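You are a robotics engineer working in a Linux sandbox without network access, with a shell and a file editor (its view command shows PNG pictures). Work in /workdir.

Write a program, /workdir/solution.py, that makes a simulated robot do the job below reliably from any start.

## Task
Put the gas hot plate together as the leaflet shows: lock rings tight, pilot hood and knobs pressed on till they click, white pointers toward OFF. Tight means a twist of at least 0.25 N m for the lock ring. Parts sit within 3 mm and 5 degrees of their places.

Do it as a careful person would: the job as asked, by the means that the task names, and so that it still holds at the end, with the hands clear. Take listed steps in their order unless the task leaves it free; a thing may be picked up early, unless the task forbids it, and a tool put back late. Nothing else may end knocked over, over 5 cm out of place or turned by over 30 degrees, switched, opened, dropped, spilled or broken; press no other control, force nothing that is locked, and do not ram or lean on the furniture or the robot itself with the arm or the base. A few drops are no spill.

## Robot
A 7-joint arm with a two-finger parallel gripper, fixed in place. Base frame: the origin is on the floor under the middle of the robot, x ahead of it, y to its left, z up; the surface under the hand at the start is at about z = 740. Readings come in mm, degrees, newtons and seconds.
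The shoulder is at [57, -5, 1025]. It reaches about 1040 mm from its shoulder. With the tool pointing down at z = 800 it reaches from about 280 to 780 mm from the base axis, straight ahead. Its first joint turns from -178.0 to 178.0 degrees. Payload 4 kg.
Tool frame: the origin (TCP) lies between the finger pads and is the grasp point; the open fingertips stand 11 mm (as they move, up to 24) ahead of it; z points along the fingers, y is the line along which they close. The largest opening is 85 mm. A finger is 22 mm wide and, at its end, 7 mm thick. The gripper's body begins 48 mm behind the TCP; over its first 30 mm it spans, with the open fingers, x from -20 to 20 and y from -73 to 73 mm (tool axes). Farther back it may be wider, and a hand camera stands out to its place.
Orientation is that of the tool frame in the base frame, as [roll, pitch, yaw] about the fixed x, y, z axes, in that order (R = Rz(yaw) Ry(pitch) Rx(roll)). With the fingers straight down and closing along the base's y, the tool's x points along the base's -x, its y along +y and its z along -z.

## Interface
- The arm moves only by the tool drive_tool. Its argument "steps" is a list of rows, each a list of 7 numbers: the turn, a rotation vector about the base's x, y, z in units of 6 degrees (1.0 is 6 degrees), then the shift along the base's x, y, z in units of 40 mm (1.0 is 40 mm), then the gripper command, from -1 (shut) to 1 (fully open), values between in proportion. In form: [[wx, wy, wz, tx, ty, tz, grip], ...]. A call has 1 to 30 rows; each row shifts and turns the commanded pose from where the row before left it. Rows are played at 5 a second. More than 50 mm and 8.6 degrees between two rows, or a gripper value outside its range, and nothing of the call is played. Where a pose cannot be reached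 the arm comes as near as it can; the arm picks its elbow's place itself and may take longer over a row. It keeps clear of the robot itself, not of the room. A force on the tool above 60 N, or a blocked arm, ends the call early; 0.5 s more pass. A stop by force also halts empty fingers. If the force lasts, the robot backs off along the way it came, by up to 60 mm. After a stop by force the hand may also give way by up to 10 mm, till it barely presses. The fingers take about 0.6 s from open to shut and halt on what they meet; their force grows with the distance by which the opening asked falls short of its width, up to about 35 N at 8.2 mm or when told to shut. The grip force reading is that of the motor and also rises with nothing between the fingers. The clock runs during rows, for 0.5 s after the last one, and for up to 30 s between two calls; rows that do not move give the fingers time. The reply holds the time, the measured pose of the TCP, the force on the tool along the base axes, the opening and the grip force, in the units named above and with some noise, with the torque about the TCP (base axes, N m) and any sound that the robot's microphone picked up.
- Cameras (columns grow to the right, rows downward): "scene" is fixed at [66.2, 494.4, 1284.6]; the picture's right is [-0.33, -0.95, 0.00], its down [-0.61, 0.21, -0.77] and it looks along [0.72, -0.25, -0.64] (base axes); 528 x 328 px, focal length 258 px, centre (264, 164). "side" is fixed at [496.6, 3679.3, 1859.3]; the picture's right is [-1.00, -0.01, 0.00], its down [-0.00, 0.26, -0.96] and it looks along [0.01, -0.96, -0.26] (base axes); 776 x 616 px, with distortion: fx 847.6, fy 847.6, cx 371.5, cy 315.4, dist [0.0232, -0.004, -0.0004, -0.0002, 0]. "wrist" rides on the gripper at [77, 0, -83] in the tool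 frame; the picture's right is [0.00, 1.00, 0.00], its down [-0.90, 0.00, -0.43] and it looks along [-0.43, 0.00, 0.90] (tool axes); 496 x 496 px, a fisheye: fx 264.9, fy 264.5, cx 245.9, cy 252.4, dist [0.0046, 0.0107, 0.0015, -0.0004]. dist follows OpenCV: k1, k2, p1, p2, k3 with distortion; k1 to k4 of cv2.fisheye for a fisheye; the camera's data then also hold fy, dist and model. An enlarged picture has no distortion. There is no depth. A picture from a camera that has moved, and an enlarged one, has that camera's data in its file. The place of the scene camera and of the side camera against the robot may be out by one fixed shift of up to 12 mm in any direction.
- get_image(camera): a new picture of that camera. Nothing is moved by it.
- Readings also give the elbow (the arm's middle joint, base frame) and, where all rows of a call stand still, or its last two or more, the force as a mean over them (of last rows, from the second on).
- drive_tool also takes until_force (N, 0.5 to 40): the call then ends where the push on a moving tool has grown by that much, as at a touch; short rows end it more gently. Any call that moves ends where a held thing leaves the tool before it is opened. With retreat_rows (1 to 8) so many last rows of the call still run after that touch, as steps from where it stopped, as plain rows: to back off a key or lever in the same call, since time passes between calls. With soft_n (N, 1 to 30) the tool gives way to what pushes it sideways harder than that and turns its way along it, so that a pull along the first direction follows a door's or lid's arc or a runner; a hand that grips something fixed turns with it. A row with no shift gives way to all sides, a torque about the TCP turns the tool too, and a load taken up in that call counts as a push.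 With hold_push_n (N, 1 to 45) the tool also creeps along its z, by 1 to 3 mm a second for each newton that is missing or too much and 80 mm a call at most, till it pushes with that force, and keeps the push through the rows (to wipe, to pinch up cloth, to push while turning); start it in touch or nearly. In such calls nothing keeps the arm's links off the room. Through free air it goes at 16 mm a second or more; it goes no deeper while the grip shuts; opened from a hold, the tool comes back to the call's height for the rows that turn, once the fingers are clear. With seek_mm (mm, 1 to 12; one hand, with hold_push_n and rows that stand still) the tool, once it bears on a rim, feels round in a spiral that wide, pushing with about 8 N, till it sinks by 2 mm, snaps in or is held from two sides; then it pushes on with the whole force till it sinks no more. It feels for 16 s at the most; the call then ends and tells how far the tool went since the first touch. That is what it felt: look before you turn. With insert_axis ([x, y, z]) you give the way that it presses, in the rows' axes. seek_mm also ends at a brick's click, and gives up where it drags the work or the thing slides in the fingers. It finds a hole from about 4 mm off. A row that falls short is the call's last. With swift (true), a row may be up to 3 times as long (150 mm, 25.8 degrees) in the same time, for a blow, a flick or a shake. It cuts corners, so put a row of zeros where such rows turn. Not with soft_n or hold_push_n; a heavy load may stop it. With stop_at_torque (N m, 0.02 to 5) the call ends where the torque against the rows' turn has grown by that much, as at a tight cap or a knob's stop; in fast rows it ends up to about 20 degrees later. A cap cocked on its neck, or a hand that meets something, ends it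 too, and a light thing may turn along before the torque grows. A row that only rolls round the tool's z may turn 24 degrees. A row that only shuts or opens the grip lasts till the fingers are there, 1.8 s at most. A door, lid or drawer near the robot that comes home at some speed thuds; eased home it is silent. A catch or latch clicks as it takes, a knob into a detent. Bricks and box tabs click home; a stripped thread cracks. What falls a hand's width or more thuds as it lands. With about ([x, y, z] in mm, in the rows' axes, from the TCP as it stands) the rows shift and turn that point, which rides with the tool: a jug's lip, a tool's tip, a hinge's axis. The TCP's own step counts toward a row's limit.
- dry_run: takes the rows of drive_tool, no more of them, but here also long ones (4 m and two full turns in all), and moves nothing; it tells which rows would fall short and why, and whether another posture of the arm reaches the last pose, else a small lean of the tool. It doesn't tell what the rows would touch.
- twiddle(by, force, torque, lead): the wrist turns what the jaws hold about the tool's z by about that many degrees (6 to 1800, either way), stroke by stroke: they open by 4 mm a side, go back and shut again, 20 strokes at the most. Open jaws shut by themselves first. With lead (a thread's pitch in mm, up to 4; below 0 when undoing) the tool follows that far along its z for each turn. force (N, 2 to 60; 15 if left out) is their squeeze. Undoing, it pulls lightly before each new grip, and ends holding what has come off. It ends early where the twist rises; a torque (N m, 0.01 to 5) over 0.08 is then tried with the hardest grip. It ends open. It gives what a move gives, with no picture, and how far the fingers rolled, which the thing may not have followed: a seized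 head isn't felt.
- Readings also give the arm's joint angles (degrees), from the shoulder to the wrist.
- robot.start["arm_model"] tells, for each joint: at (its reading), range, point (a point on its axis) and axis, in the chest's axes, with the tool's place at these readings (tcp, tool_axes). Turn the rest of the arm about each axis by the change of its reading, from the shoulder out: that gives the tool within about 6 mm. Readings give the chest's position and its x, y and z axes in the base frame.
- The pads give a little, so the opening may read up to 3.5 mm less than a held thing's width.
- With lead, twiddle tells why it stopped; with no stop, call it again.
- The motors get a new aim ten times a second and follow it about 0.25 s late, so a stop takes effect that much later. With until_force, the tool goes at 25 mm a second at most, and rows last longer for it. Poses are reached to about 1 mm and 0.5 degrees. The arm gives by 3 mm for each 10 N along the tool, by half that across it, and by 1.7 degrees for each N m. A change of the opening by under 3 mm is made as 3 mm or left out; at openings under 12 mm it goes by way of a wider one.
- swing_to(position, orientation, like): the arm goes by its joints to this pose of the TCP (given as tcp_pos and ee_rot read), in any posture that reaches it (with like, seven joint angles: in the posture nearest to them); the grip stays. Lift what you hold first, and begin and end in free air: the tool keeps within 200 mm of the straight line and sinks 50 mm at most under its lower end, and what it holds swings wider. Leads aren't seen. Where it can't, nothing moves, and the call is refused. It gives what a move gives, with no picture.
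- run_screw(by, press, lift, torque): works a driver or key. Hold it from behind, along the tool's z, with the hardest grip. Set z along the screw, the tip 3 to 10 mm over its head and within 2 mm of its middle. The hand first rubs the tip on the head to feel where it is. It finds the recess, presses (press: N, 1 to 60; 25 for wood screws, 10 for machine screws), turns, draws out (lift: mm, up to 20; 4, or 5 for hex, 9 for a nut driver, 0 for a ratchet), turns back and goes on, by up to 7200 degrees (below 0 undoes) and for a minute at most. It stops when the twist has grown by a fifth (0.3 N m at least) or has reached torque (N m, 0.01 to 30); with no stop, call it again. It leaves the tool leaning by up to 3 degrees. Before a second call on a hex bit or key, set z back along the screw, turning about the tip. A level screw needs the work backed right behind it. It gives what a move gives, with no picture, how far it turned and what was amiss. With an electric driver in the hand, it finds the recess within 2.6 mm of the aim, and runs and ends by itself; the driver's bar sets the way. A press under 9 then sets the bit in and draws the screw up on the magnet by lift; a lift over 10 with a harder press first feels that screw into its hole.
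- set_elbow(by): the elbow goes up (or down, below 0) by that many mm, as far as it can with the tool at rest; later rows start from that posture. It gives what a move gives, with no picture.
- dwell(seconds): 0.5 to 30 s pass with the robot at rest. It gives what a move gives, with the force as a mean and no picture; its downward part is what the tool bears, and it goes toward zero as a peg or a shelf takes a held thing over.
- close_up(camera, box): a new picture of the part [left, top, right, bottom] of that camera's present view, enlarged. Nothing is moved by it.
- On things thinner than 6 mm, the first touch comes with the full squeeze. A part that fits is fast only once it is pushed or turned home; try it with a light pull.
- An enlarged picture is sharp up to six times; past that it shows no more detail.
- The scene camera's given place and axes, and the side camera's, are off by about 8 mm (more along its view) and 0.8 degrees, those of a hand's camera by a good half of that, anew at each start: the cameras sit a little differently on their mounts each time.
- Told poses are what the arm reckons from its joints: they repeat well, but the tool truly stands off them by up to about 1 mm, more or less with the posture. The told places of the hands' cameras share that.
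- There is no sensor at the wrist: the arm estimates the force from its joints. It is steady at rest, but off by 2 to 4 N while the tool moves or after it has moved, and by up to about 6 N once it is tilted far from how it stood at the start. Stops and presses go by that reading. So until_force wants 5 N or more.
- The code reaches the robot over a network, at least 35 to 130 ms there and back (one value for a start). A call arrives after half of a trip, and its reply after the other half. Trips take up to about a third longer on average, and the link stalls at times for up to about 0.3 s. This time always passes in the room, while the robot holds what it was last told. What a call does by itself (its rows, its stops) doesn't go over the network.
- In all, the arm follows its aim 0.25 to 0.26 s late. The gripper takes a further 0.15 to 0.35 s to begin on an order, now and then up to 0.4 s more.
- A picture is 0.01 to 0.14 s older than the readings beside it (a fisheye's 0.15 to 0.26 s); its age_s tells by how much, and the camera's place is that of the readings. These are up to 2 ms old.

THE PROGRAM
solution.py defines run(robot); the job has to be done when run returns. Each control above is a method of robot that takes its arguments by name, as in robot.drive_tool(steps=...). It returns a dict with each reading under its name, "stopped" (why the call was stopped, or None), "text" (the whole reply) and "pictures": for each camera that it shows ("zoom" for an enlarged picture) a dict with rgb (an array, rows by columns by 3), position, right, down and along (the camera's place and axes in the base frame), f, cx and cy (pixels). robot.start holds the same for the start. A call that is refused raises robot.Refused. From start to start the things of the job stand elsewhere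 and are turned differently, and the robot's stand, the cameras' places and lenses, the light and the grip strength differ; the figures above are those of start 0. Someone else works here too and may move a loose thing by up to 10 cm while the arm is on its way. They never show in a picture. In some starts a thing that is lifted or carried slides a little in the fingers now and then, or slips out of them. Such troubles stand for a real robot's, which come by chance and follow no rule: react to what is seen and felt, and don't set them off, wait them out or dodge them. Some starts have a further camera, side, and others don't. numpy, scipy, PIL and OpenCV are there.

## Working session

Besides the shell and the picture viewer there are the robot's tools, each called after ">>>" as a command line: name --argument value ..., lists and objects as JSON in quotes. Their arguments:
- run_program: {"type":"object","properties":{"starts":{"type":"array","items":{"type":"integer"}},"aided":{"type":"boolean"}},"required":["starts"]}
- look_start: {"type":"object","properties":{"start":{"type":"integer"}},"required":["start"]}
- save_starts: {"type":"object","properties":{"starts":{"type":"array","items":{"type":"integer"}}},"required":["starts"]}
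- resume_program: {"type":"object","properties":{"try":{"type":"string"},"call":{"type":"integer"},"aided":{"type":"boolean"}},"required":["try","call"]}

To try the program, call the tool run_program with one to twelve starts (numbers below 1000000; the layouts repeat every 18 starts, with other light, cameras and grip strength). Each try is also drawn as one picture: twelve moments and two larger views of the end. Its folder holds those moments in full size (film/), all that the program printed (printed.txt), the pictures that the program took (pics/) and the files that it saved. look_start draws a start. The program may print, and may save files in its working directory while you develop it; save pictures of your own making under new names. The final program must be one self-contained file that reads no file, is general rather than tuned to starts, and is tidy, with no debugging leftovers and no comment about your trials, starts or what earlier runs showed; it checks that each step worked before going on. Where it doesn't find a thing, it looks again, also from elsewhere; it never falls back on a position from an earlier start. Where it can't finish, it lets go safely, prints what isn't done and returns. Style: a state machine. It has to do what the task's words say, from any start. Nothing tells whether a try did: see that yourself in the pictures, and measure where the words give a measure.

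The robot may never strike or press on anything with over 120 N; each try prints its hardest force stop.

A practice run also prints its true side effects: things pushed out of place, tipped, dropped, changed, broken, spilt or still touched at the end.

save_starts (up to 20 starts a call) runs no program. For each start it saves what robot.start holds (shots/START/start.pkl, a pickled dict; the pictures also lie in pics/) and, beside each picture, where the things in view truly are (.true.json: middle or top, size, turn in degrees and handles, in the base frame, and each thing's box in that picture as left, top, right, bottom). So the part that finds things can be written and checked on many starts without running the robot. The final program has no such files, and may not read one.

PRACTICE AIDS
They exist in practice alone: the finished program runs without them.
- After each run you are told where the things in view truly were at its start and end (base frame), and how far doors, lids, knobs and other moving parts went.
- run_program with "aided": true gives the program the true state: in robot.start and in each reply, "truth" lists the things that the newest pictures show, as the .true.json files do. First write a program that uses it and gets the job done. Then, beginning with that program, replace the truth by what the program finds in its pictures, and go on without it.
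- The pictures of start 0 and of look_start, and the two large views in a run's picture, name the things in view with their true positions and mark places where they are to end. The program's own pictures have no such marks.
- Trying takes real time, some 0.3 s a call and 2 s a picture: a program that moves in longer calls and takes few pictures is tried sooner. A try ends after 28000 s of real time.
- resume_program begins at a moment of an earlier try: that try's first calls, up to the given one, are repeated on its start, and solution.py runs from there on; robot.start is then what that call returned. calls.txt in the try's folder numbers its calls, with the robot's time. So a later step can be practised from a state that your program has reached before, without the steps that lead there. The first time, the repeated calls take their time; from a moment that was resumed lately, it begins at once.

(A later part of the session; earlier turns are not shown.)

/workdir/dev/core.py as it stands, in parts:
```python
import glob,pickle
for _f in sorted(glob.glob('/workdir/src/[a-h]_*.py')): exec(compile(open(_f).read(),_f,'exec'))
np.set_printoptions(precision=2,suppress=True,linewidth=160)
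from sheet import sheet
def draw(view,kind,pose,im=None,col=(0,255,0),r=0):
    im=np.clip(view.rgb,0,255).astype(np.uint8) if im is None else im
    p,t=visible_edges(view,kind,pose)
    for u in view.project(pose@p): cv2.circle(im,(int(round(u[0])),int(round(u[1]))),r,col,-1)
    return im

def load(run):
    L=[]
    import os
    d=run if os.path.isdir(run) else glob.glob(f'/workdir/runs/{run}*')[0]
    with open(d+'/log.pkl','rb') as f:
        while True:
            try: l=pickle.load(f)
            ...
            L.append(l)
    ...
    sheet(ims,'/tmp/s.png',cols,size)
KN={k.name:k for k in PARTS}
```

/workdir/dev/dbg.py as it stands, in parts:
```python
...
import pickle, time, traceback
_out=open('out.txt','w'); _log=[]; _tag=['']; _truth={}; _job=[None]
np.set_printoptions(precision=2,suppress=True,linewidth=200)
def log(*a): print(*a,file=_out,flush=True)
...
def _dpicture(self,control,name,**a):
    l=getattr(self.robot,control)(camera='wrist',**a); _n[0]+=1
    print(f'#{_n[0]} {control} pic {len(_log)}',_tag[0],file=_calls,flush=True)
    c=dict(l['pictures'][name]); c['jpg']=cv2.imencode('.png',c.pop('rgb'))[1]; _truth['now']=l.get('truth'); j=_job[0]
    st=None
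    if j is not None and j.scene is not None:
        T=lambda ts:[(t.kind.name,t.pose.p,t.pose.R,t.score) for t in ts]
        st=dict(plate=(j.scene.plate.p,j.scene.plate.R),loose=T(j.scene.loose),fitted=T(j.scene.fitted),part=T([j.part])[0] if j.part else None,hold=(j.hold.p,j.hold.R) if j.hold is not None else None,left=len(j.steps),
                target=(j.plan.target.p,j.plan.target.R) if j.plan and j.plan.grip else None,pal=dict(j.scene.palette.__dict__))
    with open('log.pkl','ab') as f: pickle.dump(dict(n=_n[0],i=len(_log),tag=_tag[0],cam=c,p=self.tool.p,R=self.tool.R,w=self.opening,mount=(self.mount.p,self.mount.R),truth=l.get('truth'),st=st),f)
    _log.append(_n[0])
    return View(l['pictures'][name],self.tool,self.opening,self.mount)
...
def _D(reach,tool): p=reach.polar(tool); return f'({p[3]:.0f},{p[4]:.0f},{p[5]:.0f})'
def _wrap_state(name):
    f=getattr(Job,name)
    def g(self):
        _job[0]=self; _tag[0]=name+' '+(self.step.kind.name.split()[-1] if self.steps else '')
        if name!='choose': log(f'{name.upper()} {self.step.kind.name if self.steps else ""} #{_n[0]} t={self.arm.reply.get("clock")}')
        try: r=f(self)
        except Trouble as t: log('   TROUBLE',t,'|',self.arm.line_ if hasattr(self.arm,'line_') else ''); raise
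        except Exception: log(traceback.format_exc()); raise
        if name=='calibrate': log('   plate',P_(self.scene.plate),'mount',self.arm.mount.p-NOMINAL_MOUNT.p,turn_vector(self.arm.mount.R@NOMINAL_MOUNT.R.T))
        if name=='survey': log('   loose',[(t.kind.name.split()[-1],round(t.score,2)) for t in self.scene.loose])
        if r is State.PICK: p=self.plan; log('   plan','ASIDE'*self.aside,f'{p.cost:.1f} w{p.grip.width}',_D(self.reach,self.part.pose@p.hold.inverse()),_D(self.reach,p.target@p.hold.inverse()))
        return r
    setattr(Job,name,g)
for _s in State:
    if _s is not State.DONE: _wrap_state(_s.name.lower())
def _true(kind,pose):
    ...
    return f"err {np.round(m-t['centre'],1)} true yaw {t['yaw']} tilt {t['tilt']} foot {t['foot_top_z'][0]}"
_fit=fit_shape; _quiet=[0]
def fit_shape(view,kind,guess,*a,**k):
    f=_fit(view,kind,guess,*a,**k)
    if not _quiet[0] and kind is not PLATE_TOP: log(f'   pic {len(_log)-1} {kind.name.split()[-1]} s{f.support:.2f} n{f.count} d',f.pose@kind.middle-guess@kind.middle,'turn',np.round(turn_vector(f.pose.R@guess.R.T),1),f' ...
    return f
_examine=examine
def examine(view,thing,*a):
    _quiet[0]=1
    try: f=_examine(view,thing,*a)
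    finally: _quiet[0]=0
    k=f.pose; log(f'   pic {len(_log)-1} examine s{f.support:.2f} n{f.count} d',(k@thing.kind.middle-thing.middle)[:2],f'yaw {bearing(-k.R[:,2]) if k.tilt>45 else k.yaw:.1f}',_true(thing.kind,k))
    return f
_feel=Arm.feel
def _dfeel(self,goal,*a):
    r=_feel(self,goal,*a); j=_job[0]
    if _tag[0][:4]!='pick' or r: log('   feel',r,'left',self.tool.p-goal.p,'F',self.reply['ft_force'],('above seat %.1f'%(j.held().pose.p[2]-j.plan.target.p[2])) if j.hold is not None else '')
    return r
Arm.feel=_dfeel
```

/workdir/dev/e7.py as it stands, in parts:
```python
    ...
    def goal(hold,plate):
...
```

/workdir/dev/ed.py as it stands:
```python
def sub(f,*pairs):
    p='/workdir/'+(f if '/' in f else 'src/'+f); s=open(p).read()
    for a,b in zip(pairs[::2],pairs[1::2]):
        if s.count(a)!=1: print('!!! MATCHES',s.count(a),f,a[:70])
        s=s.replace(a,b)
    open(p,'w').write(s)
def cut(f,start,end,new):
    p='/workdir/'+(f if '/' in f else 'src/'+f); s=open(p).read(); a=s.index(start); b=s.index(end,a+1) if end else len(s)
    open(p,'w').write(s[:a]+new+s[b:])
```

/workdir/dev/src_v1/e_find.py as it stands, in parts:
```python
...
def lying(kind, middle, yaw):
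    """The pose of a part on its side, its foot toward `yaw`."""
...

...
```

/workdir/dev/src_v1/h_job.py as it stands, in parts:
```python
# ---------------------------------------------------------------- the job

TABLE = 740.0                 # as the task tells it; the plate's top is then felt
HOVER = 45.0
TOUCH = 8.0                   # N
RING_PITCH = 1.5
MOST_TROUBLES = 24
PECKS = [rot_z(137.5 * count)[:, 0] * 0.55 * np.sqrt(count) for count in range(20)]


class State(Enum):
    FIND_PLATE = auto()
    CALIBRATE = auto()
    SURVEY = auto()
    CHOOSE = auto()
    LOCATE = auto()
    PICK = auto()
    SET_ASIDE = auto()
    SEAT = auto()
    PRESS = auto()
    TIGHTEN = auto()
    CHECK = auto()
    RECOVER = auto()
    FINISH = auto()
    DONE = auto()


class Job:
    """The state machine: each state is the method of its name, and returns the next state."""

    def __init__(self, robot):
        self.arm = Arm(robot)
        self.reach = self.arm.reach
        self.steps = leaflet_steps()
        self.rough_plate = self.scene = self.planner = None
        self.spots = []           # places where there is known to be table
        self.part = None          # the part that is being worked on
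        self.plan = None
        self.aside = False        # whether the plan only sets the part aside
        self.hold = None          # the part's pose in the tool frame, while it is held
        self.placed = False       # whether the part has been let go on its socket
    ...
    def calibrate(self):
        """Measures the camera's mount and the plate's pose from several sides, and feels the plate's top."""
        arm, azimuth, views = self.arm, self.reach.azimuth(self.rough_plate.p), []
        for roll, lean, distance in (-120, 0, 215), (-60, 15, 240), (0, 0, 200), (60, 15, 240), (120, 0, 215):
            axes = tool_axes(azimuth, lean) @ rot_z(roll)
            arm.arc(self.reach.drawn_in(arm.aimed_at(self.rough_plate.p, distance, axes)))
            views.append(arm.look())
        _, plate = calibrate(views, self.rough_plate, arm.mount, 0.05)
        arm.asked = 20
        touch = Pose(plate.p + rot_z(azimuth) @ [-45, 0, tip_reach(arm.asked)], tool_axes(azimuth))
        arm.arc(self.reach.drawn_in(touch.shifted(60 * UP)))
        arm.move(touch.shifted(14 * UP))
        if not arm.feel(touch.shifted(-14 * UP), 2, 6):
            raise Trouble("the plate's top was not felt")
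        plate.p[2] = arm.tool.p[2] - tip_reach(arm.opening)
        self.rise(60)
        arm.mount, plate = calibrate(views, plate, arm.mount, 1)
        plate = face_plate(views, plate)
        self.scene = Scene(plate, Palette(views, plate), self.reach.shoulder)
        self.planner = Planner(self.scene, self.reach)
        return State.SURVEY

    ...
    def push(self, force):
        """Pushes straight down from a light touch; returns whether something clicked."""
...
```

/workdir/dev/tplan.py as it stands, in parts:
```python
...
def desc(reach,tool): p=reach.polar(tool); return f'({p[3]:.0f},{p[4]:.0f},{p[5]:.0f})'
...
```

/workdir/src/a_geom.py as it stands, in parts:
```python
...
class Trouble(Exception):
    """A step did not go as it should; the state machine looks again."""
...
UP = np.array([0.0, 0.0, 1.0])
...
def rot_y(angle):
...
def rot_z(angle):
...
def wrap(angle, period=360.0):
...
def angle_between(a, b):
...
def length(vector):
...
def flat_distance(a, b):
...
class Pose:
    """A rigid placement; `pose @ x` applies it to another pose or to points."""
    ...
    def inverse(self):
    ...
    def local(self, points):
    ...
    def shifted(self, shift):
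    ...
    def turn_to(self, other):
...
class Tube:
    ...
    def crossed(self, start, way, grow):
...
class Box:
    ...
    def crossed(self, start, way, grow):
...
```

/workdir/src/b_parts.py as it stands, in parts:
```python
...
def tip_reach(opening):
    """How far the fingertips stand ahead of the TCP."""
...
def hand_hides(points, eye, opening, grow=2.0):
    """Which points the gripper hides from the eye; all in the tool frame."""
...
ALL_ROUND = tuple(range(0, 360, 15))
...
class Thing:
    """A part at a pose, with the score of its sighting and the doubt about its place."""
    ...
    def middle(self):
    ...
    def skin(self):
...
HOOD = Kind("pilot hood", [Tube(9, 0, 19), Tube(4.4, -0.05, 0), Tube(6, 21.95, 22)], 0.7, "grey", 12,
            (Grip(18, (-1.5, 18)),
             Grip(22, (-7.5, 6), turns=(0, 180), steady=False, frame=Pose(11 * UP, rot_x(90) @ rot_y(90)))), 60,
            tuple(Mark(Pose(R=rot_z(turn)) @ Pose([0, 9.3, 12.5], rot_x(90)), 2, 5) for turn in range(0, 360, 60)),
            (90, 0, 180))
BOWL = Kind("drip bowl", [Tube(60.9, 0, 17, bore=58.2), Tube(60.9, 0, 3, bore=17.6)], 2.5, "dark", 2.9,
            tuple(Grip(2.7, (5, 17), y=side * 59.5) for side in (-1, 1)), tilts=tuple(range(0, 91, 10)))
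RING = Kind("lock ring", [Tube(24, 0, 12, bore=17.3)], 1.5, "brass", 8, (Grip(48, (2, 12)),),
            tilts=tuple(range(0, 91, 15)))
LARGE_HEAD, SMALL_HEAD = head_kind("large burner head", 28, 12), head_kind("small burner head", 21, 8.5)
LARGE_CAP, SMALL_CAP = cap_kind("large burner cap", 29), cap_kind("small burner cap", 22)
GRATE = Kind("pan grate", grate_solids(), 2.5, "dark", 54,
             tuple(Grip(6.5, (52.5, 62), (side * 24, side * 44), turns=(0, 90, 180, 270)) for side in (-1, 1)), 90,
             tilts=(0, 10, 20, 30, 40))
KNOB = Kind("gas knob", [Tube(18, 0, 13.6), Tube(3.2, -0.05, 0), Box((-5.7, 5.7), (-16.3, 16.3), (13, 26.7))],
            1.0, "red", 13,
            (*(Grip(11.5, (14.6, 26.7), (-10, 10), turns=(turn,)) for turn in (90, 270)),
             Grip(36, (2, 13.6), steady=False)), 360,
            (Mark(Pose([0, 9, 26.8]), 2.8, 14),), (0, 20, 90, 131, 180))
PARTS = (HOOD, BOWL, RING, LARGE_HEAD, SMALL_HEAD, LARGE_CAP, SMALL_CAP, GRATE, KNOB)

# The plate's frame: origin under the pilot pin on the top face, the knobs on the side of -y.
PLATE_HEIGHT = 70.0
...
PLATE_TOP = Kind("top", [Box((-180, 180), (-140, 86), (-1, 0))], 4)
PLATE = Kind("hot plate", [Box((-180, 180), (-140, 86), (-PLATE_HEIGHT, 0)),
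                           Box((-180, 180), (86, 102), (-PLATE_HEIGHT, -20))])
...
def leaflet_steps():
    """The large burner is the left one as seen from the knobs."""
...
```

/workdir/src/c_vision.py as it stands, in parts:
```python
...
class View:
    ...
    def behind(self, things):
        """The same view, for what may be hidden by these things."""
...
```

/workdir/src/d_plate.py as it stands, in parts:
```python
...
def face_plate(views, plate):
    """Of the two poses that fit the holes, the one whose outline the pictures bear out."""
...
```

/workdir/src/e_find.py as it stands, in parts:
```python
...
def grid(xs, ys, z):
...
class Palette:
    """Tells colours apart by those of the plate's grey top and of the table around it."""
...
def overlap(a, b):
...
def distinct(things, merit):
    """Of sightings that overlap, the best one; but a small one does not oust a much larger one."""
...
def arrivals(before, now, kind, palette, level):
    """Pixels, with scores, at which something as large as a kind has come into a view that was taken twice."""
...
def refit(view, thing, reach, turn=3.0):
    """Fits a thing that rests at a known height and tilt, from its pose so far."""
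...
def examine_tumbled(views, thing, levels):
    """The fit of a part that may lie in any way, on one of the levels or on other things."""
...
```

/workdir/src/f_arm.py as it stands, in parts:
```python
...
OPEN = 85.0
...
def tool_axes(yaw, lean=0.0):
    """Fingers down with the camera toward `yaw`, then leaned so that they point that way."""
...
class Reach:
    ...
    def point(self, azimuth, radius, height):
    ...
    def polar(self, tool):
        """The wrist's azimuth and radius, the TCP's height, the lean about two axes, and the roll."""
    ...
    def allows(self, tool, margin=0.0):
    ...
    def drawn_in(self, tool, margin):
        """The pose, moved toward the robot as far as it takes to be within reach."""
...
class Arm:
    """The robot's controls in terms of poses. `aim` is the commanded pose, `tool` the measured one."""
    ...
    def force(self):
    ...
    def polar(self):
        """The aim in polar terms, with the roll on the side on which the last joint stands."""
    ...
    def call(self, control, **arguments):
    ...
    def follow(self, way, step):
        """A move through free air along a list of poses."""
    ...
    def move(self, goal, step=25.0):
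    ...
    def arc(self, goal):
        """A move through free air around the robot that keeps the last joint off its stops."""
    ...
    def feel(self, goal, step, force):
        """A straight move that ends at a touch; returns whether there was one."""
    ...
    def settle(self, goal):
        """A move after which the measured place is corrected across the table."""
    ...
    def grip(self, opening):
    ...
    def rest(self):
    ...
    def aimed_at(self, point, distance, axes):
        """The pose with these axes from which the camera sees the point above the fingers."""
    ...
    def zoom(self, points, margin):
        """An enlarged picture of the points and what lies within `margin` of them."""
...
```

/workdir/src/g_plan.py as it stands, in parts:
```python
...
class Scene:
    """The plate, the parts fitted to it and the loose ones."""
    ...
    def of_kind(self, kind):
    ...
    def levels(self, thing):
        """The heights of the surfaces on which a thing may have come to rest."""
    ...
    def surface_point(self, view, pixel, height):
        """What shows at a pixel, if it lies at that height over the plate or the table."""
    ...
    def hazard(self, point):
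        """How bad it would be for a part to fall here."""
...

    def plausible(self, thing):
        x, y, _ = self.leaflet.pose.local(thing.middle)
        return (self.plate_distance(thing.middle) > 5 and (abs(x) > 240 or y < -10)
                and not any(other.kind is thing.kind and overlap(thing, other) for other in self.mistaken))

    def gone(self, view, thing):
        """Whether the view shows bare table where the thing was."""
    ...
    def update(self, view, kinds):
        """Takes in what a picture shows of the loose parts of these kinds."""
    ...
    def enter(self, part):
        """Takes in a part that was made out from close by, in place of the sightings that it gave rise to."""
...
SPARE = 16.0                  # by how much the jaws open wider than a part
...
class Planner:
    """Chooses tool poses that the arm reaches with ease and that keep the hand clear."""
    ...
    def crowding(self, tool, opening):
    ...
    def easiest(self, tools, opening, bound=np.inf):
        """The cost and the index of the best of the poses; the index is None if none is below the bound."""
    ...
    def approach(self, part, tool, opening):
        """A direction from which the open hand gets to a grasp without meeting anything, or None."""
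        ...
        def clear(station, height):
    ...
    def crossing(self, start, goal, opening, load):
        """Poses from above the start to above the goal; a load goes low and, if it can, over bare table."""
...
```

```bash
cd /workdir; python3 - <<'E'
import sys; sys.path.insert(0,'dev')
from ed import *
sub('b_parts.py','PARTS = (HOOD, BOWL, RING, LARGE_HEAD, SMALL_HEAD, LARGE_CAP, SMALL_CAP, GRATE, KNOB)\n','')
sub('dev/core.py','KN={k.name:k for k in PARTS}','PARTS=list(dict.fromkeys(s.kind for s in leaflet_steps())); KN={k.name:k for k in PARTS}')
open('src/h_job.py','w').write('''# ---------------------------------------------------------------- the job

TABLE = 740.0                 # as the task tells it; the plate's top is then felt
HOVER = 45.0
TOUCH = 8.0                   # N
RING_PITCH = 1.5
MOST_TROUBLES, MOST_SURVEYS, MOST_STATES = 24, 6, 260
PECKS = [rot_z(137.5 * count)[:, 0] * 0.55 * np.sqrt(count) for count in range(20)]


class State(Enum):
    FIND_PLATE = auto()
    CALIBRATE = auto()
    SURVEY = auto()
    CHOOSE = auto()
    LOCATE = auto()
    PICK = auto()
    SET_ASIDE = auto()
    SEAT = auto()
    PRESS = auto()
    TIGHTEN = auto()
    CHECK = auto()
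    RECOVER = auto()
    SEEK = auto()
    FINISH = auto()


class Job:
    """The state machine: each state is the method of its name, and returns the next state."""

    def __init__(self, robot):
        self.arm = Arm(robot)
        self.reach = self.arm.reach
        self.steps = leaflet_steps()
        self.rough_plate = self.scene = self.planner = None
        self.part = self.plan = None
        self.part_look = self.plate_look = None   # the aims and pictures that show what a slip has changed
        self.suspects = []        # where a lost part may be
        self.disturbed = set()    # kinds of which one may lie in any way
        self.fastenings = 0       # tries that are left to make the part fast
        self.fast = False
        self.surveys = 0

    def run(self):
        state, troubles = State.FIND_PLATE, 0
        for _ in range(MOST_STATES):
            if state is State.FINISH or troubles >= MOST_TROUBLES:
                break
            try:
                state = getattr(self, state.name.lower())()
            except Trouble as trouble:
                print(f"{state.name}: {trouble}")
                state, troubles = State.RECOVER, troubles + 1
        self.finish()

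    @property
    def step(self):
        return self.steps[0]

    # ------------------------------------------------------------ ways and looks

    def within_reach(self, tool):
        return self.reach.drawn_in(tool, 4 if self.arm.hold is None else 20)

    def travel(self, goal):
        """Up, across and down to a pose."""
        arm = self.arm
        load = np.empty((0, 3)) if arm.hold is None else arm.hold @ self.part.kind.skin
        way = self.planner.crossing(arm.polar, goal, max(arm.asked, arm.opening), load)
        if length(way[0].p - arm.aim.p) > 10:
            arm.move(way[0])
        arm.follow(way, 22 if len(load) else 32)
        if length(goal.p - arm.aim.p) > 0.1:
            arm.move(goal)

    def rise(self, height=HOVER, way=UP):
        self.arm.follow([self.within_reach(self.arm.aim.shifted(far * way)) for far in (6, height)], 12)

    def overlook(self, point, distance, unlike=None):
        """Goes, with open jaws, where the camera looks down on the point; if a view is given, from another side."""
        arm, azimuth, tools = self.arm, self.reach.azimuth(point), []
        for swing, lean, roll in product((0, -50, 50), range(10, 65, 5), (0, -40, 40)):
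            tool = arm.aimed_at(point, distance, tool_axes(azimuth + swing, lean) @ rot_z(roll))
            sight = np.array([point, tool @ arm.mount.p])
            if (not crossed(PLATE.solids, *self.scene.plate.local(sight)[:, None])[0]
                    and (unlike is None or angle_between(sight[1] - point, unlike.camera.p - point) > 30)):
                tools.append(tool)
        _, best = self.planner.easiest(tools, OPEN)
        if best is None:
            raise Trouble("there is no pose to look from")
        arm.asked = OPEN
        self.travel(tools[best])

    def scan(self):
        """Takes in a new picture of the loose parts; returns it with the aim from which it was taken."""
        view = self.arm.look()
        self.scene.update(view, list(dict.fromkeys(step.kind for step in self.steps)))
        return self.arm.aim, view

    def overview(self):
        self.overlook(self.scene.body.pose @ [0, -20, 0], 270)
        if self.arm.contorted:
            self.arm.swing(self.arm.aim)
        return self.scan()

    def close_view(self, *things, margin=9.0):
        view = self.arm.zoom(np.vstack([thing.skin[::5] for thing in things]), margin)
        return view.behind([self.scene.body, *self.scene.fitted])

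    def held(self):
        return Thing(self.part.kind, self.arm.tool @ self.arm.hold)

    def refit_hold(self, view):
        """Measures how the part sits in the fingers, in which it may have slid down."""
        arm, kind = self.arm, self.part.kind
        spread = [3, 0.7, 2, 3 if kind.large else 1, 4, 3 if kind.symmetry else 0.5]

        def fit_from(pose):
            return fit_shape([view], kind, pose, spread, 3, arm.tool.R, arm.tool @ (18 * UP))

        fits = [fit_from(self.held().pose.shifted(-slid * UP)) for slid in (0, 3, 6, 9)]
        best = fit_from(fits[np.argmax([fit.support - 0.02 * order for order, fit in enumerate(fits)])].pose)
        if best.support < 0.4:
            self.planner.failed.append(self.part.pose @ self.plan.hold.inverse())
            raise Trouble(f"the {kind.name} does not sit well in the fingers")
        arm.hold = arm.tool.inverse() @ best.pose

    def let_go(self):
        self.part.pose = self.held().pose
        self.arm.hold = None
        self.arm.grip(self.arm.opening + SPARE)

    def put_down(self, depth):
        """Lowers the part till it touches, and leaves it there."""
        self.arm.feel(self.arm.aim.shifted(-depth * UP), 2, 5)
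        self.let_go()
        self.scene.loose.append(self.part)
        self.rise()

    def seated(self, pose):
        """Whether this is the pose of the present step's part on its place."""
        step, plate = self.step, self.scene.plate
        turn = 0 if step.turns is ALL_ROUND else abs(wrap(pose.yaw - plate.yaw, 360 / len(step.turns)))
        offset = plate.local(pose @ step.kind.middle) - step.place - step.seat * UP - step.kind.middle
        return length(offset) < 3 and max(pose.tilt, turn) < 5

    def complete_step(self, pose):
        self.scene.fitted.append(Thing(self.steps.pop(0).kind, pose))
        self.fastenings, self.fast = 0, False

    # ------------------------------------------------------------ finding things

    def find_plate(self):
        start = self.reach.azimuth(self.arm.tool.p) / 2
        for radius, azimuth in product((500, 570), sorted(range(-90, 91, 30), key=lambda a: abs(a - start))):
            self.arm.swing(Pose(self.reach.point(azimuth, radius, TABLE + 290), tool_axes(azimuth, 15)))
            self.rough_plate = find_plate(self.arm.look(), TABLE + PLATE_HEIGHT)
            if self.rough_plate:
                return State.CALIBRATE
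        print("The hot plate was not found.")
        return State.FINISH

    def calibrate(self):
        """Measures the camera's mount and the plate's pose from several sides, and feels the plate's top."""
        arm, azimuth, views = self.arm, self.reach.azimuth(self.rough_plate.p), []
        for roll, lean, distance in (-120, 0, 215), (-60, 15, 240), (0, 0, 200), (60, 15, 240), (120, 0, 215):
            arm.arc(arm.aimed_at(self.rough_plate.p, distance, tool_axes(azimuth, lean) @ rot_z(roll)))
            views.append(arm.look())
        _, plate = calibrate(views, self.rough_plate, arm.mount, 0.05)
        arm.asked = 20
        touch = Pose(plate.p + rot_z(azimuth) @ [-45, 0, tip_reach(arm.asked)], tool_axes(azimuth))
        arm.arc(touch.shifted(60 * UP))
        arm.move(touch.shifted(14 * UP))
        if not arm.feel(touch.shifted(-14 * UP), 2, 6) or arm.force[2] < 3:
            raise Trouble("the plate's top was not felt")
        plate.p[2] = arm.tool.p[2] - tip_reach(arm.opening)
        self.rise(60)
        arm.mount, plate = calibrate(views, plate, arm.mount, 1)
        plate = face_plate(views, plate)
        self.scene = Scene(plate, Palette(views, plate), self.reach.shoulder)
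        self.planner = Planner(self.scene, self.reach)
        return State.SURVEY

    def survey(self):
        """Looks over the table till all parts are known; further from elsewhere if the next one is not."""
        scene, needed = self.scene, Counter(step.kind for step in self.steps)
        self.surveys += 1
        scene.mistaken.clear()
        self.plate_look = self.plate_look or self.overview()
        self.arm.asked = OPEN
        for rounds in ([(520, 280, 15, range(-44, 45, 22)), (680, 320, 32, range(44, -45, -22))],
                       [(430, 260, 10, range(-75, 76, 30)), (620, 250, 22, range(77, -78, -22))],
                       [(370, 250, 0, range(-60, 61, 30)), (780, 330, 42, (66, 50, 34, -34, -50, -66))]):
            for radius, height, lean, offsets in rounds:
                for azimuth in self.reach.azimuth(scene.plate.p) + np.array(offsets):
                    pose = Pose(self.reach.point(azimuth, radius, scene.table + height), tool_axes(azimuth, lean))
                    if self.reach.allows(pose, 12) and np.isfinite(self.planner.crowding(pose, OPEN)):
                        self.travel(pose)
                        self.scan()
                    if not needed - Counter(thing.kind for thing in scene.loose if thing.score > 0.68):
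                        return State.CHOOSE
            if scene.of_kind(self.step.kind) and self.surveys < 3:
                break
        return State.CHOOSE

    def choose(self):
        if not self.steps:
            return State.FINISH
        if self.suspects:
            self.part = self.suspects.pop(0)
            return State.LOCATE
        place = self.scene.plate @ self.step.place

        def merit(thing):
            alone = not any(overlap(thing, other) for other in self.scene.loose if other is not thing)
            return (thing.doubt == 0, alone, min(thing.score, 0.75), -flat_distance(thing.middle, place))

        self.part = max(self.scene.of_kind(self.step.kind), key=merit, default=None)
        if self.part:
            return State.LOCATE
        if self.surveys < MOST_SURVEYS:
            return State.SURVEY
        print(f"The {self.step.kind.name} was not found.")
        return State.FINISH

    def make_out(self, part):
        """The fit of a part that the camera looks down on; from two sides if it does not lie as it was laid out."""
        scene, kind = self.scene, part.kind
        if kind not in self.disturbed:
            fit = examine(self.close_view(part), part, scene.table)
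            if fit.support > 0.55:
                return fit
        views = [self.close_view(part, margin=kind.extent / 2 + 15)]
        self.overlook(part.middle, 280 if kind.large else 215, views[0])
        views.append(self.close_view(part, margin=kind.extent / 2 + 15))
        place = scene.plate @ (self.step.place + self.step.seat * UP)
        return examine_tumbled(views, part, scene.levels(part) + [place[2]] * (flat_distance(place, part.middle) < 40))

    def locate(self):
        """Looks at the part and its neighbours from close by, and plans how to take it."""
        scene, kind = self.scene, self.part.kind
        self.overlook(self.part.middle, 260 if kind.large else 215)
        self.part_look = self.scan()
        sighting = next((thing for thing in scene.of_kind(kind)
                         if flat_distance(thing.middle, self.part.middle) < 45), None)
        if sighting is None and kind not in self.disturbed:
            return State.CHOOSE
        fit = self.make_out(sighting or self.part)
        if sighting:
            scene.loose.remove(sighting)
        if fit.support < 0.42:
            scene.mistaken += [sighting] if sighting else []
            return State.CHOOSE
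        self.part, self.suspects = Thing(kind, fit.pose), []
        if kind is self.step.kind and self.seated(fit.pose):
            self.complete_step(fit.pose)
            self.plate_look = self.overview()
            return State.CHOOSE
        scene.enter(self.part)
        step = next(step for step in self.steps if step.kind is kind)
        self.plan = self.planner.plan(self.part, step, step is self.step)
        if self.plan:
            return State.PICK
        self.part = scene.blocker(self.part)
        if self.part is None:
            raise Trouble(f"the {kind.name} lies where the hand cannot take it")
        return State.LOCATE

    def seek(self):
        """Finds where a part has got to, by what has changed since it was taken."""
        scene, kind = self.scene, self.part.kind
        self.disturbed.add(kind)
        self.fastenings, self.arm.asked = 0, OPEN
        found = [Thing(kind, self.part.pose, 0.3)]
        for aim, before in self.part_look, self.plate_look:
            self.travel(aim)
            _, now = self.scan()
            found += [Thing(kind, Pose(scene.surface_point(now, pixel, kind.middle[2]) - kind.middle), score)
                      for pixel, score in arrivals(before, now, kind, scene.palette, scene.table + 35)]
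            found = [thing for thing in found if not scene.gone(now, thing)]
        self.suspects = distinct(found, lambda thing: thing.score)[:4]
        return State.CHOOSE

    # ------------------------------------------------------------ moving a part

    def confirm(self, reach):
        """Checks that the part still lies where it was seen, and measures it anew."""
        fit = refit(self.close_view(self.part), self.part, reach)
        if fit.support < 0.33 or flat_distance(fit.pose.p, self.part.pose.p) > 1.5 * reach:
            self.planner.failed.append(self.part.pose @ self.plan.hold.inverse())
            raise Trouble(f"the {self.part.kind.name} is not where it was")
        self.part.pose = fit.pose

    def reach_in(self, goal, way):
        """Brings the open fingers around a part; what they touch twice is in their way."""
        if self.arm.feel(goal, 4, TOUCH):
            self.arm.move(self.arm.aim.shifted(5 * way))
            if self.arm.feel(goal, 2, TOUCH):
                self.planner.failed.append(goal)
                raise Trouble("the fingers met something")

    def pick(self):
        arm, part, plan = self.arm, self.part, self.plan
        arm.asked = plan.grip.width + SPARE
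        self.travel(self.within_reach((part.pose @ plan.hold.inverse()).shifted(60 * plan.approach)))
        self.confirm(3)
        tool = part.pose @ plan.hold.inverse()
        arm.move(self.within_reach(tool.shifted(30 * plan.approach)))
        self.reach_in(tool, plan.approach)
        self.confirm(2)
        arm.grip(0)
        if not max(1.0, plan.grip.width - 4.5) < arm.opening < plan.grip.width + 3.5:
            self.planner.failed.append(tool)
            raise Trouble(f"the jaws closed to {arm.opening:.0f} mm")
        arm.hold = plan.hold
        self.scene.loose.remove(part)
        self.rise(HOVER, plan.approach)
        self.refit_hold(self.close_view(self.held()))
        return State.SET_ASIDE if plan.aside else State.SEAT

    def set_aside(self):
        tool = self.plan.target @ self.arm.hold.inverse()
        self.travel(self.within_reach(tool.shifted(HOVER * UP)))
        self.arm.move(tool.shifted(15 * UP))
        self.put_down(19)
        return State.LOCATE if self.part.kind is self.step.kind else State.CHOOSE

    def align(self):
        """From above the socket, measures both it and the held part; returns the part's pose when seated."""
        arm, step, target = self.arm, self.step, self.plan.target
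        socket = Thing(step.socket, self.scene.plate @ Pose(step.place))

        def hidden(tool):
            return (crossed(step.kind.solids, (tool @ arm.hold).local(socket.skin), arm.hold.local(arm.mount.p))
                    | hand_hides(tool.local(socket.skin), arm.mount.p, arm.opening)).sum()

        self.travel(min((self.within_reach((target @ arm.hold.inverse()).shifted(shift))
                         for shift in grid((0, -14, 14), (0, -14, 14), step.entry + 26)), key=hidden))
        view = self.close_view(self.held(), socket)
        self.refit_hold(view)
        fit = refit(view.behind([self.held()]), socket, 1.5, 0)
        return target.shifted((fit.pose.p - socket.pose.p) * [1, 1, 0]) if fit.support > 0.4 else target

    def seat(self):
        """Lowers the part onto its socket; where it bears on a rim, tries again a little to the side."""
        arm, step = self.arm, self.step
        arm.heard = ""
        for count, offset in enumerate(PECKS):
            if count % 5 == 0:
                target = self.align()
            tool = (target @ arm.hold.inverse()).shifted(offset)
            arm.settle(tool.shifted((step.entry + 3.5) * UP))
            arm.feel(tool.shifted(-3 * UP), 2, TOUCH)
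            if self.held().pose.p[2] - target.p[2] < step.slack:
                break
            arm.move(arm.aim.shifted((tool.p[2] + step.entry + 3 - arm.aim.p[2]) * UP), 8)
        else:
            raise Trouble(f"the {step.kind.name} does not go onto its place")
        if step.clicks:
            arm.push(26)
        self.let_go()
        self.fastenings, self.fast = 3, "snap" in arm.heard and step.clicks
        self.rise()
        return self.fastening()

    # ------------------------------------------------------------ making a part fast

    def fastening(self):
        """What comes next for a part that was let go on its socket."""
        self.fastenings -= 1
        if self.fast or not (self.step.clicks or self.step.kind is RING):
            return State.CHECK
        return State.PRESS if self.step.clicks else State.TIGHTEN

    def press(self):
        """Presses on the part's top with shut fingers."""
        arm, top = self.arm, self.plan.target @ (self.part.kind.top * UP)
        tools = [Pose(top, tool_axes(self.reach.azimuth(top), lean) @ rot_z(roll)) @ Pose(-tip_reach(0) * UP)
                 for lean in range(0, 33, 4) for roll in (0, -45, 45, -90, 90)]
        _, best = self.planner.easiest(tools, 0)
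        if best is None:
            raise Trouble("the fitted part is out of reach")
        arm.asked, arm.heard = 0, ""
        self.travel(self.within_reach(tools[best].shifted(30 * UP)))
        arm.settle(tools[best].shifted(12 * UP))
        if arm.feel(tools[best].shifted(-8 * UP), 2, TOUCH):
            arm.push(38)
        self.fast = "snap" in arm.heard
        self.rise()
        return State.CHECK

    def tighten(self):
        """Screws the ring down with the hand on the post's axis, till the twist rises."""
        arm, target = self.arm, self.plan.target
        tips = np.array([*target.p[:2], max(self.part.pose.p[2] + 1.5, target.p[2] + 2.5)])
        tools = (Pose(tips, tool_axes(self.reach.azimuth(tips), lean)) @ Pose(-tip_reach(2 * RING.radius) * UP)
                 for lean in range(9))
        tool = next((tool for tool in tools if self.reach.allows(tool, 2)), None)
        if tool is None:
            raise Trouble("the post is out of reach")
        arm.asked = 2 * RING.radius + SPARE
        self.travel(self.within_reach(tool.shifted(35 * UP)))
        arm.settle(self.reach.drawn_in(tool.shifted(16 * UP), 0))
        self.reach_in(arm.aim.shifted(tool.p - arm.tool.p), UP)
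        arm.heard = ""
        for _ in range(4):
            if arm.call("twiddle", by=720, force=15, torque=0.45 if self.fastenings > 1 else 0.32, lead=RING_PITCH):
                break
        arm.aim, arm.asked = arm.tool, arm.opening
        self.fast = "rose to the torque" in arm.heard
        if not self.fast:
            self.part.pose = target
            raise Trouble("the ring did not come tight")
        self.rise()
        return State.CHECK

    def check(self):
        """Looks whether the part sits on its place; if it does not show there, it is sought."""
        kind, target = self.step.kind, self.plan.target
        look = self.overview()
        fit = fit_shape([self.close_view(Thing(kind, target))], replace(kind, colour="grey"), target,
                        [1.5, 1.5, 2, 3, 3, 4 if kind.symmetry else 0], 3)
        if not (self.fast or (fit.support > 0.25 and self.seated(fit.pose))):
            print(f"The {kind.name} does not show on its place.")
            return State.SEEK
        self.complete_step(target)
        self.plate_look = look
        return State.CHOOSE

    # ------------------------------------------------------------ after a trouble, and the end

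    def recover(self):
        """Gets the hand clear; a part that is still held goes back to where it was taken."""
        arm = self.arm
        arm.rest()
        if arm.lost_hold:
            arm.hold = None
            self.suspects = [self.held_last]
            self.rise(80)
            return State.SEEK
        if arm.hold is None:
            arm.grip(arm.opening + SPARE)
            self.rise()
            if self.scene is None:
                return State.FIND_PLATE
            return self.fastening() if self.fastenings else State.CHOOSE
        self.disturbed.add(self.part.kind)
        if self.plan.target is self.part.pose:
            self.put_down(250)
            return State.CHOOSE
        self.plan = replace(self.plan, target=self.part.pose, aside=True)
        return State.SET_ASIDE

    def finish(self):
        """Lets go of what is held, leaves the hand high and drawn back, and tells how the job stands."""
        try:
            if self.arm.hold is not None:
                self.put_down(250)
            if self.scene:
                azimuth = self.reach.azimuth(self.scene.plate.p)
                self.travel(Pose(self.reach.point(azimuth, 420, self.scene.table + 280), tool_axes(azimuth)))
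        except Trouble as trouble:
            print(f"FINISH: {trouble}")
        print("Not done: " + ", ".join(step.kind.name for step in self.steps) if self.steps
              else "The hot plate is put together.")


def run(robot):
    Job(robot).run()
''')
sub('h_job.py','''            self.suspects = [self.held_last]
            self.rise(80)
''','','''        self.fastenings, self.arm.asked = 0, OPEN
''','''        self.rise(60)
        self.fastenings, self.arm.asked = 0, OPEN
''')
sub('g_plan.py','''    def plausible(self, thing):''','''    def blocker(self, part):
        """The nearest of the loose things that stand close by a part and were not yet made out, or None."""
        def room(thing):
            return flat_distance(thing.middle, part.middle) - thing.kind.radius - part.kind.radius

        return min((thing for thing in self.loose if thing.doubt and room(thing) < 45), key=room, default=None)

    def plausible(self, thing):''')

sub('dev/dbg.py',"hold=(j.hold.p,j.hold.R) if j.hold is not None else None","hold=(self.hold.p,self.hold.R) if self.hold is not None else None","if j.plan and j.plan.grip else None","if j.plan else None",
"'ASIDE'*self.aside,","f'ASIDE{p.target.tilt:.0f}'*p.aside,'axial'*int(p.approach[2]<.999),",
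"    if _s is not State.DONE: _wrap_state","    _wrap_state",
"if j.hold is not None else '')","if self.hold is not None else '')",
"        if r is State.PICK:","        if name=='seek': log('   suspects',[(np.round(t.middle),round(float(t.score),2)) for t in self.suspects],[(t['centre'],t['tilt']) for t in _truth.get('now') or [] if t['name']==self.part.kind.name])\n        if r is State.PICK:",
"        _job[0]=self; _tag","        if time.time()-_t0>900 and name!='finish': log('TIMEOUT'); return State.FINISH\n        _job[0]=self; _tag",
"_out=open","_t0=time.time(); _out=open")
cut('dev/dbg.py','_fit=fit_shape','_feel=Arm.feel','''_fit=fit_shape; _quiet=[0]
def _line(what,kind,f,guess): log(f'   pic {len(_log)-1} {what} s{f.support:.2f} d',np.round(f.pose@kind.middle-guess@kind.middle,1),'turn',np.round(guess.turn_to(f.pose),1),f'tilt {f.pose.tilt:.1f}',_true(kind,f.pose))
def fit_shape(views,kind,guess,*a,**k):
    f=_fit(views,kind,guess,*a,**k); _quiet.append(f); del _quiet[1:-1]
    if not _quiet[0] and kind is not PLATE_TOP: _line(kind.name.split()[-1],kind,f,guess)
    return f
def _hush(g,what):
    def h(view,thing,*a):
        _quiet[0]=1
        try: f=g(view,thing,*a)
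        finally: _quiet[0]=0
        _line(what,thing.kind,f,thing.pose); return f
    return h
examine=_hush(examine,'examine'); examine_tumbled=_hush(examine_tumbled,'TUMBLED')
_rh=Job.refit_hold
def _drh(self,view):
    before=self.held().pose; _quiet[0]=1
    try: _rh(self,view)
    finally: _quiet[0]=0; _line('hold',self.part.kind,_quiet[-1],before)
Job.refit_hold=_drh
''')
E
dev/build.sh dbg.py; cat dev/tplan.py | head -40
```

```text
import sys; sys.path.insert(0,'/workdir/dev')
from core import *
from layouts import layout
import time
def setup(s):
    L=layout(s)
    if s==9:
        T={(t['name'],tuple(t['centre'])):t for l in load('010_start9') for t in l['truth']}; L=list(T.values())
    st=pickle.load(open(f'/workdir/shots/{s}/start.pkl','rb')); reach=Reach(st)
    t=[t for t in L if t['name']=='gas hot plate'][0]; R=rot_z(t['yaw']); plate=Pose(np.array([*t['centre'][:2],810])+R@[0,19,0],R)
    sc=Scene(plate,None,reach.shoulder)
    for t in L:
        if t['name'] in KN:
            k=KN[t['name']]; sc.loose.append(Thing(k,lying(k,[*t['centre'][:2],749],t['yaw']) if k is HOOD else Pose([*t['centre'][:2],740],rot_z(t['yaw'])),1,3))
    return sc,reach
def desc(reach,tool): p=reach.polar(tool); return f'({p[3]:.0f},{p[4]:.0f},{p[5]:.0f})'
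if __name__=='__main__':
  for s in eval(sys.argv[1]):
    sc,reach=setup(s); P=Planner(sc,reach); out=[]; t0=time.time()
    spots=[(a.middle+b.middle)/2 for a,b in combinations_with_replacement(sc.loose,2)]
    for step in leaflet_steps():
        part=min(sc.of_kind(step.kind),key=lambda t:flat_distance(t.middle,sc.plate@step.place)); part.doubt=0; txt=step.kind.name.split()[-1]
        plan=P.fitting(part,step)
        if not plan.grip:
            plan=P.detour(part,step,spots)
            if not plan.grip: out.append(txt+' FAIL'); sc.loose.remove(part); continue
            txt+=f' ASIDE{plan.cost:.0f}'+desc(reach,part.pose@plan.hold.inverse())+desc(reach,plan.target@plan.hold.inverse()); part.pose=plan.target; plan=P.fitting(part,step)
        a,b=part.pose@plan.hold.inverse(),plan.target@plan.hold.inverse(); sc.loose.remove(part)
        way=P.crossing(reach.polar(a.shifted(UP*45)),b.shifted(UP*(step.entry+30)),plan.grip.width,plan.hold@step.kind.skin)
        sc.fitted.append(Thing(step.kind,plan.target))
        if plan.cost>float(sys.argv[2]) or 'ASIDE' in txt or len(way)>2: out.append(f'{txt} {plan.cost:.1f}'+desc(reach,a)+desc(reach,b)+f'z{way[0].p[2]:.0f}'+'*'*(len(way)-2))
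    print(s,f'{time.time()-t0:.0f}s',' | '.join(out),flush=True)
```

```bash
cd /workdir; python3 - <<'E'
import sys; sys.path.insert(0,'dev')
from ed import *
sub('dev/tplan.py',"def desc(","def lying(kind, middle, yaw): return Pose(middle, rot_z(yaw) @ rot_y(-90)) @ Pose(-kind.middle)\ndef desc(","    return sc,reach","    sc.spots=[t.middle for t in sc.loose]\n    return sc,reach")
cut('dev/tplan.py',"    spots=[(a",None,'''    for step in leaflet_steps():
        part=min(sc.of_kind(step.kind),key=lambda t:flat_distance(t.middle,sc.plate@step.place)); part.doubt=0; txt=step.kind.name.split()[-1]
        plan=P.plan(part,step,True)
        if not plan: out.append(txt+' FAIL'); sc.loose.remove(part); continue
        if plan.aside:
            txt+=f' ASIDE{plan.cost:.0f}'; part.pose=plan.target; plan=P.plan(part,step,True)
        a,b=part.pose@plan.hold.inverse(),plan.target@plan.hold.inverse(); sc.loose.remove(part)
        load=plan.hold@step.kind.skin
        try: way=P.crossing(reach.polar(reach.drawn_in(a.shifted(plan.approach*45),20)),reach.drawn_in(b.shifted(UP*(step.entry+26)),20),plan.grip.width,load)
        except Trouble: out.append(txt+' NOWAY'); continue
        sc.fitted.append(Thing(step.kind,plan.target))
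        hz=max(sc.hazard(w@load.mean(0)) for w in way)
        if plan.cost>float(sys.argv[2]) or 'ASIDE' in txt or plan.approach[2]<.999 or hz>3.5: out.append(f'{txt} {plan.cost:.1f}'+desc(reach,a)+desc(reach,b)+'ax'*int(plan.approach[2]<.999)+f'h{hz:.0f}')
        if len(sys.argv)>3: print(txt,[int((w@load)[:,2].min()-740) for w in way[::2]])
    print(s,f'{time.time()-t0:.0f}s',' | '.join(out),flush=True)
''')
E
(timeout 560 python3 dev/tplan.py "range(0,18,2)" 9 > /tmp/a.txt 2>&1 &  timeout 560 python3 dev/tplan.py "range(1,18,2)" 9 > /tmp/b.txt 2>&1; wait); cat /tmp/a.txt /tmp/b.txt | sort -n | cut -c1-330;  python3 dev/tplan.py "[1]" 99 x
```

```text
                                                 ~~~~^^^^^^^^^^^^^^
             ~~~~~^^^
    T={(t['name'],tuple(t['centre'])):t for l in load('010_start9') for t in l['truth']}; L=list(T.values())
    sc,reach=setup(s); P=Planner(sc,reach); out=[]; t0=time.time()
  File "/workdir/dev/tplan.py", line 21, in <module>
  File "/workdir/dev/tplan.py", line 8, in setup
0 12s hood ASIDE4 13.8(32,14,-66)(-1,-55,-1)h1 | knob 10.3(-12,-22,151)(-3,25,7)h2
Traceback (most recent call last):
TypeError: 'numpy.ndarray' object is not callable
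1 9s hood 15.9(23,19,-51)(-29,-53,-29)h2
2 13s hood ASIDE6 14.7(-33,-13,112)(-3,-55,-3)h0 | knob ASIDE10 2.4(0,-0,124)(0,-0,7)h0
3 11s hood ASIDE4 14.8(32,-14,-114)(1,-55,2)h0
4 9s hood 15.2(34,7,-79)(-5,-55,-5)h2
5 13s hood ASIDE1 13.7(-36,17,65)(-3,-50,-3)h1 | knob ASIDE4 2.2(0,-0,-119)(0,-0,-12)h0
6 13s hood ASIDE0 15.3(-7,-50,-8)(-39,7,80)h1 | ring 19.8(42,-16,69)(0,-45,0)h3 | knob ASIDE1 2.3(0,-0,121)(0,-0,0)h2
7 14s hood ASIDE1 13.9(37,15,-68)(-10,-49,-12)h3
8 9s hood 17.8(9,23,-21)(-17,-63,-15)h0
10 9s hood 18.8(19,-16,-131)(-9,-64,-8)h2
12 10s hood 14.0(-22,28,38)(-0,-55,-0)h0
14 18s hood ASIDE7 13.5(-24,26,42)(11,-54,12)h1
16 13s hood ASIDE0 15.4(28,-29,-136)(-7,-49,-8)h0 | ring 3.9(5,-25,10)(1,-25,3)h4 | knob ASIDE1 3.2(0,-0,-136)(0,-0,3)h0
hood [53, 64, 79, 85, 103, 109, 103, 94, 95, 108, 112]
bowl [45, 51, 78, 95, 95, 95, 105, 105, 115, 115, 118]
bowl [58, 81, 95, 95, 95, 95, 110, 115, 115, 115, 118]
ring [45, 45, 45, 45, 51, 85, 95, 95, 105, 115, 118]
ring [45, 45, 45, 45, 64, 84, 84, 104, 105, 115, 118]
head [45, 60, 75, 85, 95, 95, 95, 95, 102, 110, 118]
head [45, 45, 45, 70, 82, 95, 100, 99, 95, 105, 118]
cap [46, 65, 85, 85, 105, 105, 115, 124, 125, 129, 130]
cap [72, 85, 95, 95, 95, 95, 105, 115, 125, 127, 130]
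grate [60, 95, 105, 105, 105, 105, 105, 105, 105, 105, 98]
grate [45, 58, 78, 95, 105, 105, 105, 105, 105, 105, 101]
knob [44, 44, 44, 44, 44, 70, 94, 94, 98, 104, 109]
knob [44, 44, 44, 44, 48, 90, 124, 134, 134, 127, 109]
1 9s 
```

```bash
cd /workdir; sed -i 's/load=plan.hold/cargo=plan.hold/; s/plan.grip.width,load)/plan.grip.width,cargo)/; s/w@load/w@cargo/g' dev/tplan.py; timeout 500 python3 dev/tplan.py "range(9,18,2)" 9 2>&1 | cut -c1-300
```

```text
9 11s hood ASIDE3 14.8(32,-13,-113)(-1,-55,-1)h0 | grate 34.6(-54,-36,-56)(-41,-50,-40)h1
11 15s hood ASIDE6 14.9(-34,-21,122)(-5,-50,-6)h0 | knob ASIDE6 1.1(0,-0,-75)(0,-0,6)h2
13 9s hood 14.6(-4,30,8)(-10,-59,-10)h2 | ring 13.6(-5,-45,-6)(3,-45,3)h2
15 13s hood ASIDE4 16.7(42,15,109)(-29,34,41)h0 | knob ASIDE1 3.7(0,-0,144)(0,-0,-10)h0
17 11s hood 16.7(-2,25,5)(8,-64,7)h2 | knob ASIDE6 1.7(0,-0,107)(0,-0,-4)h0
```

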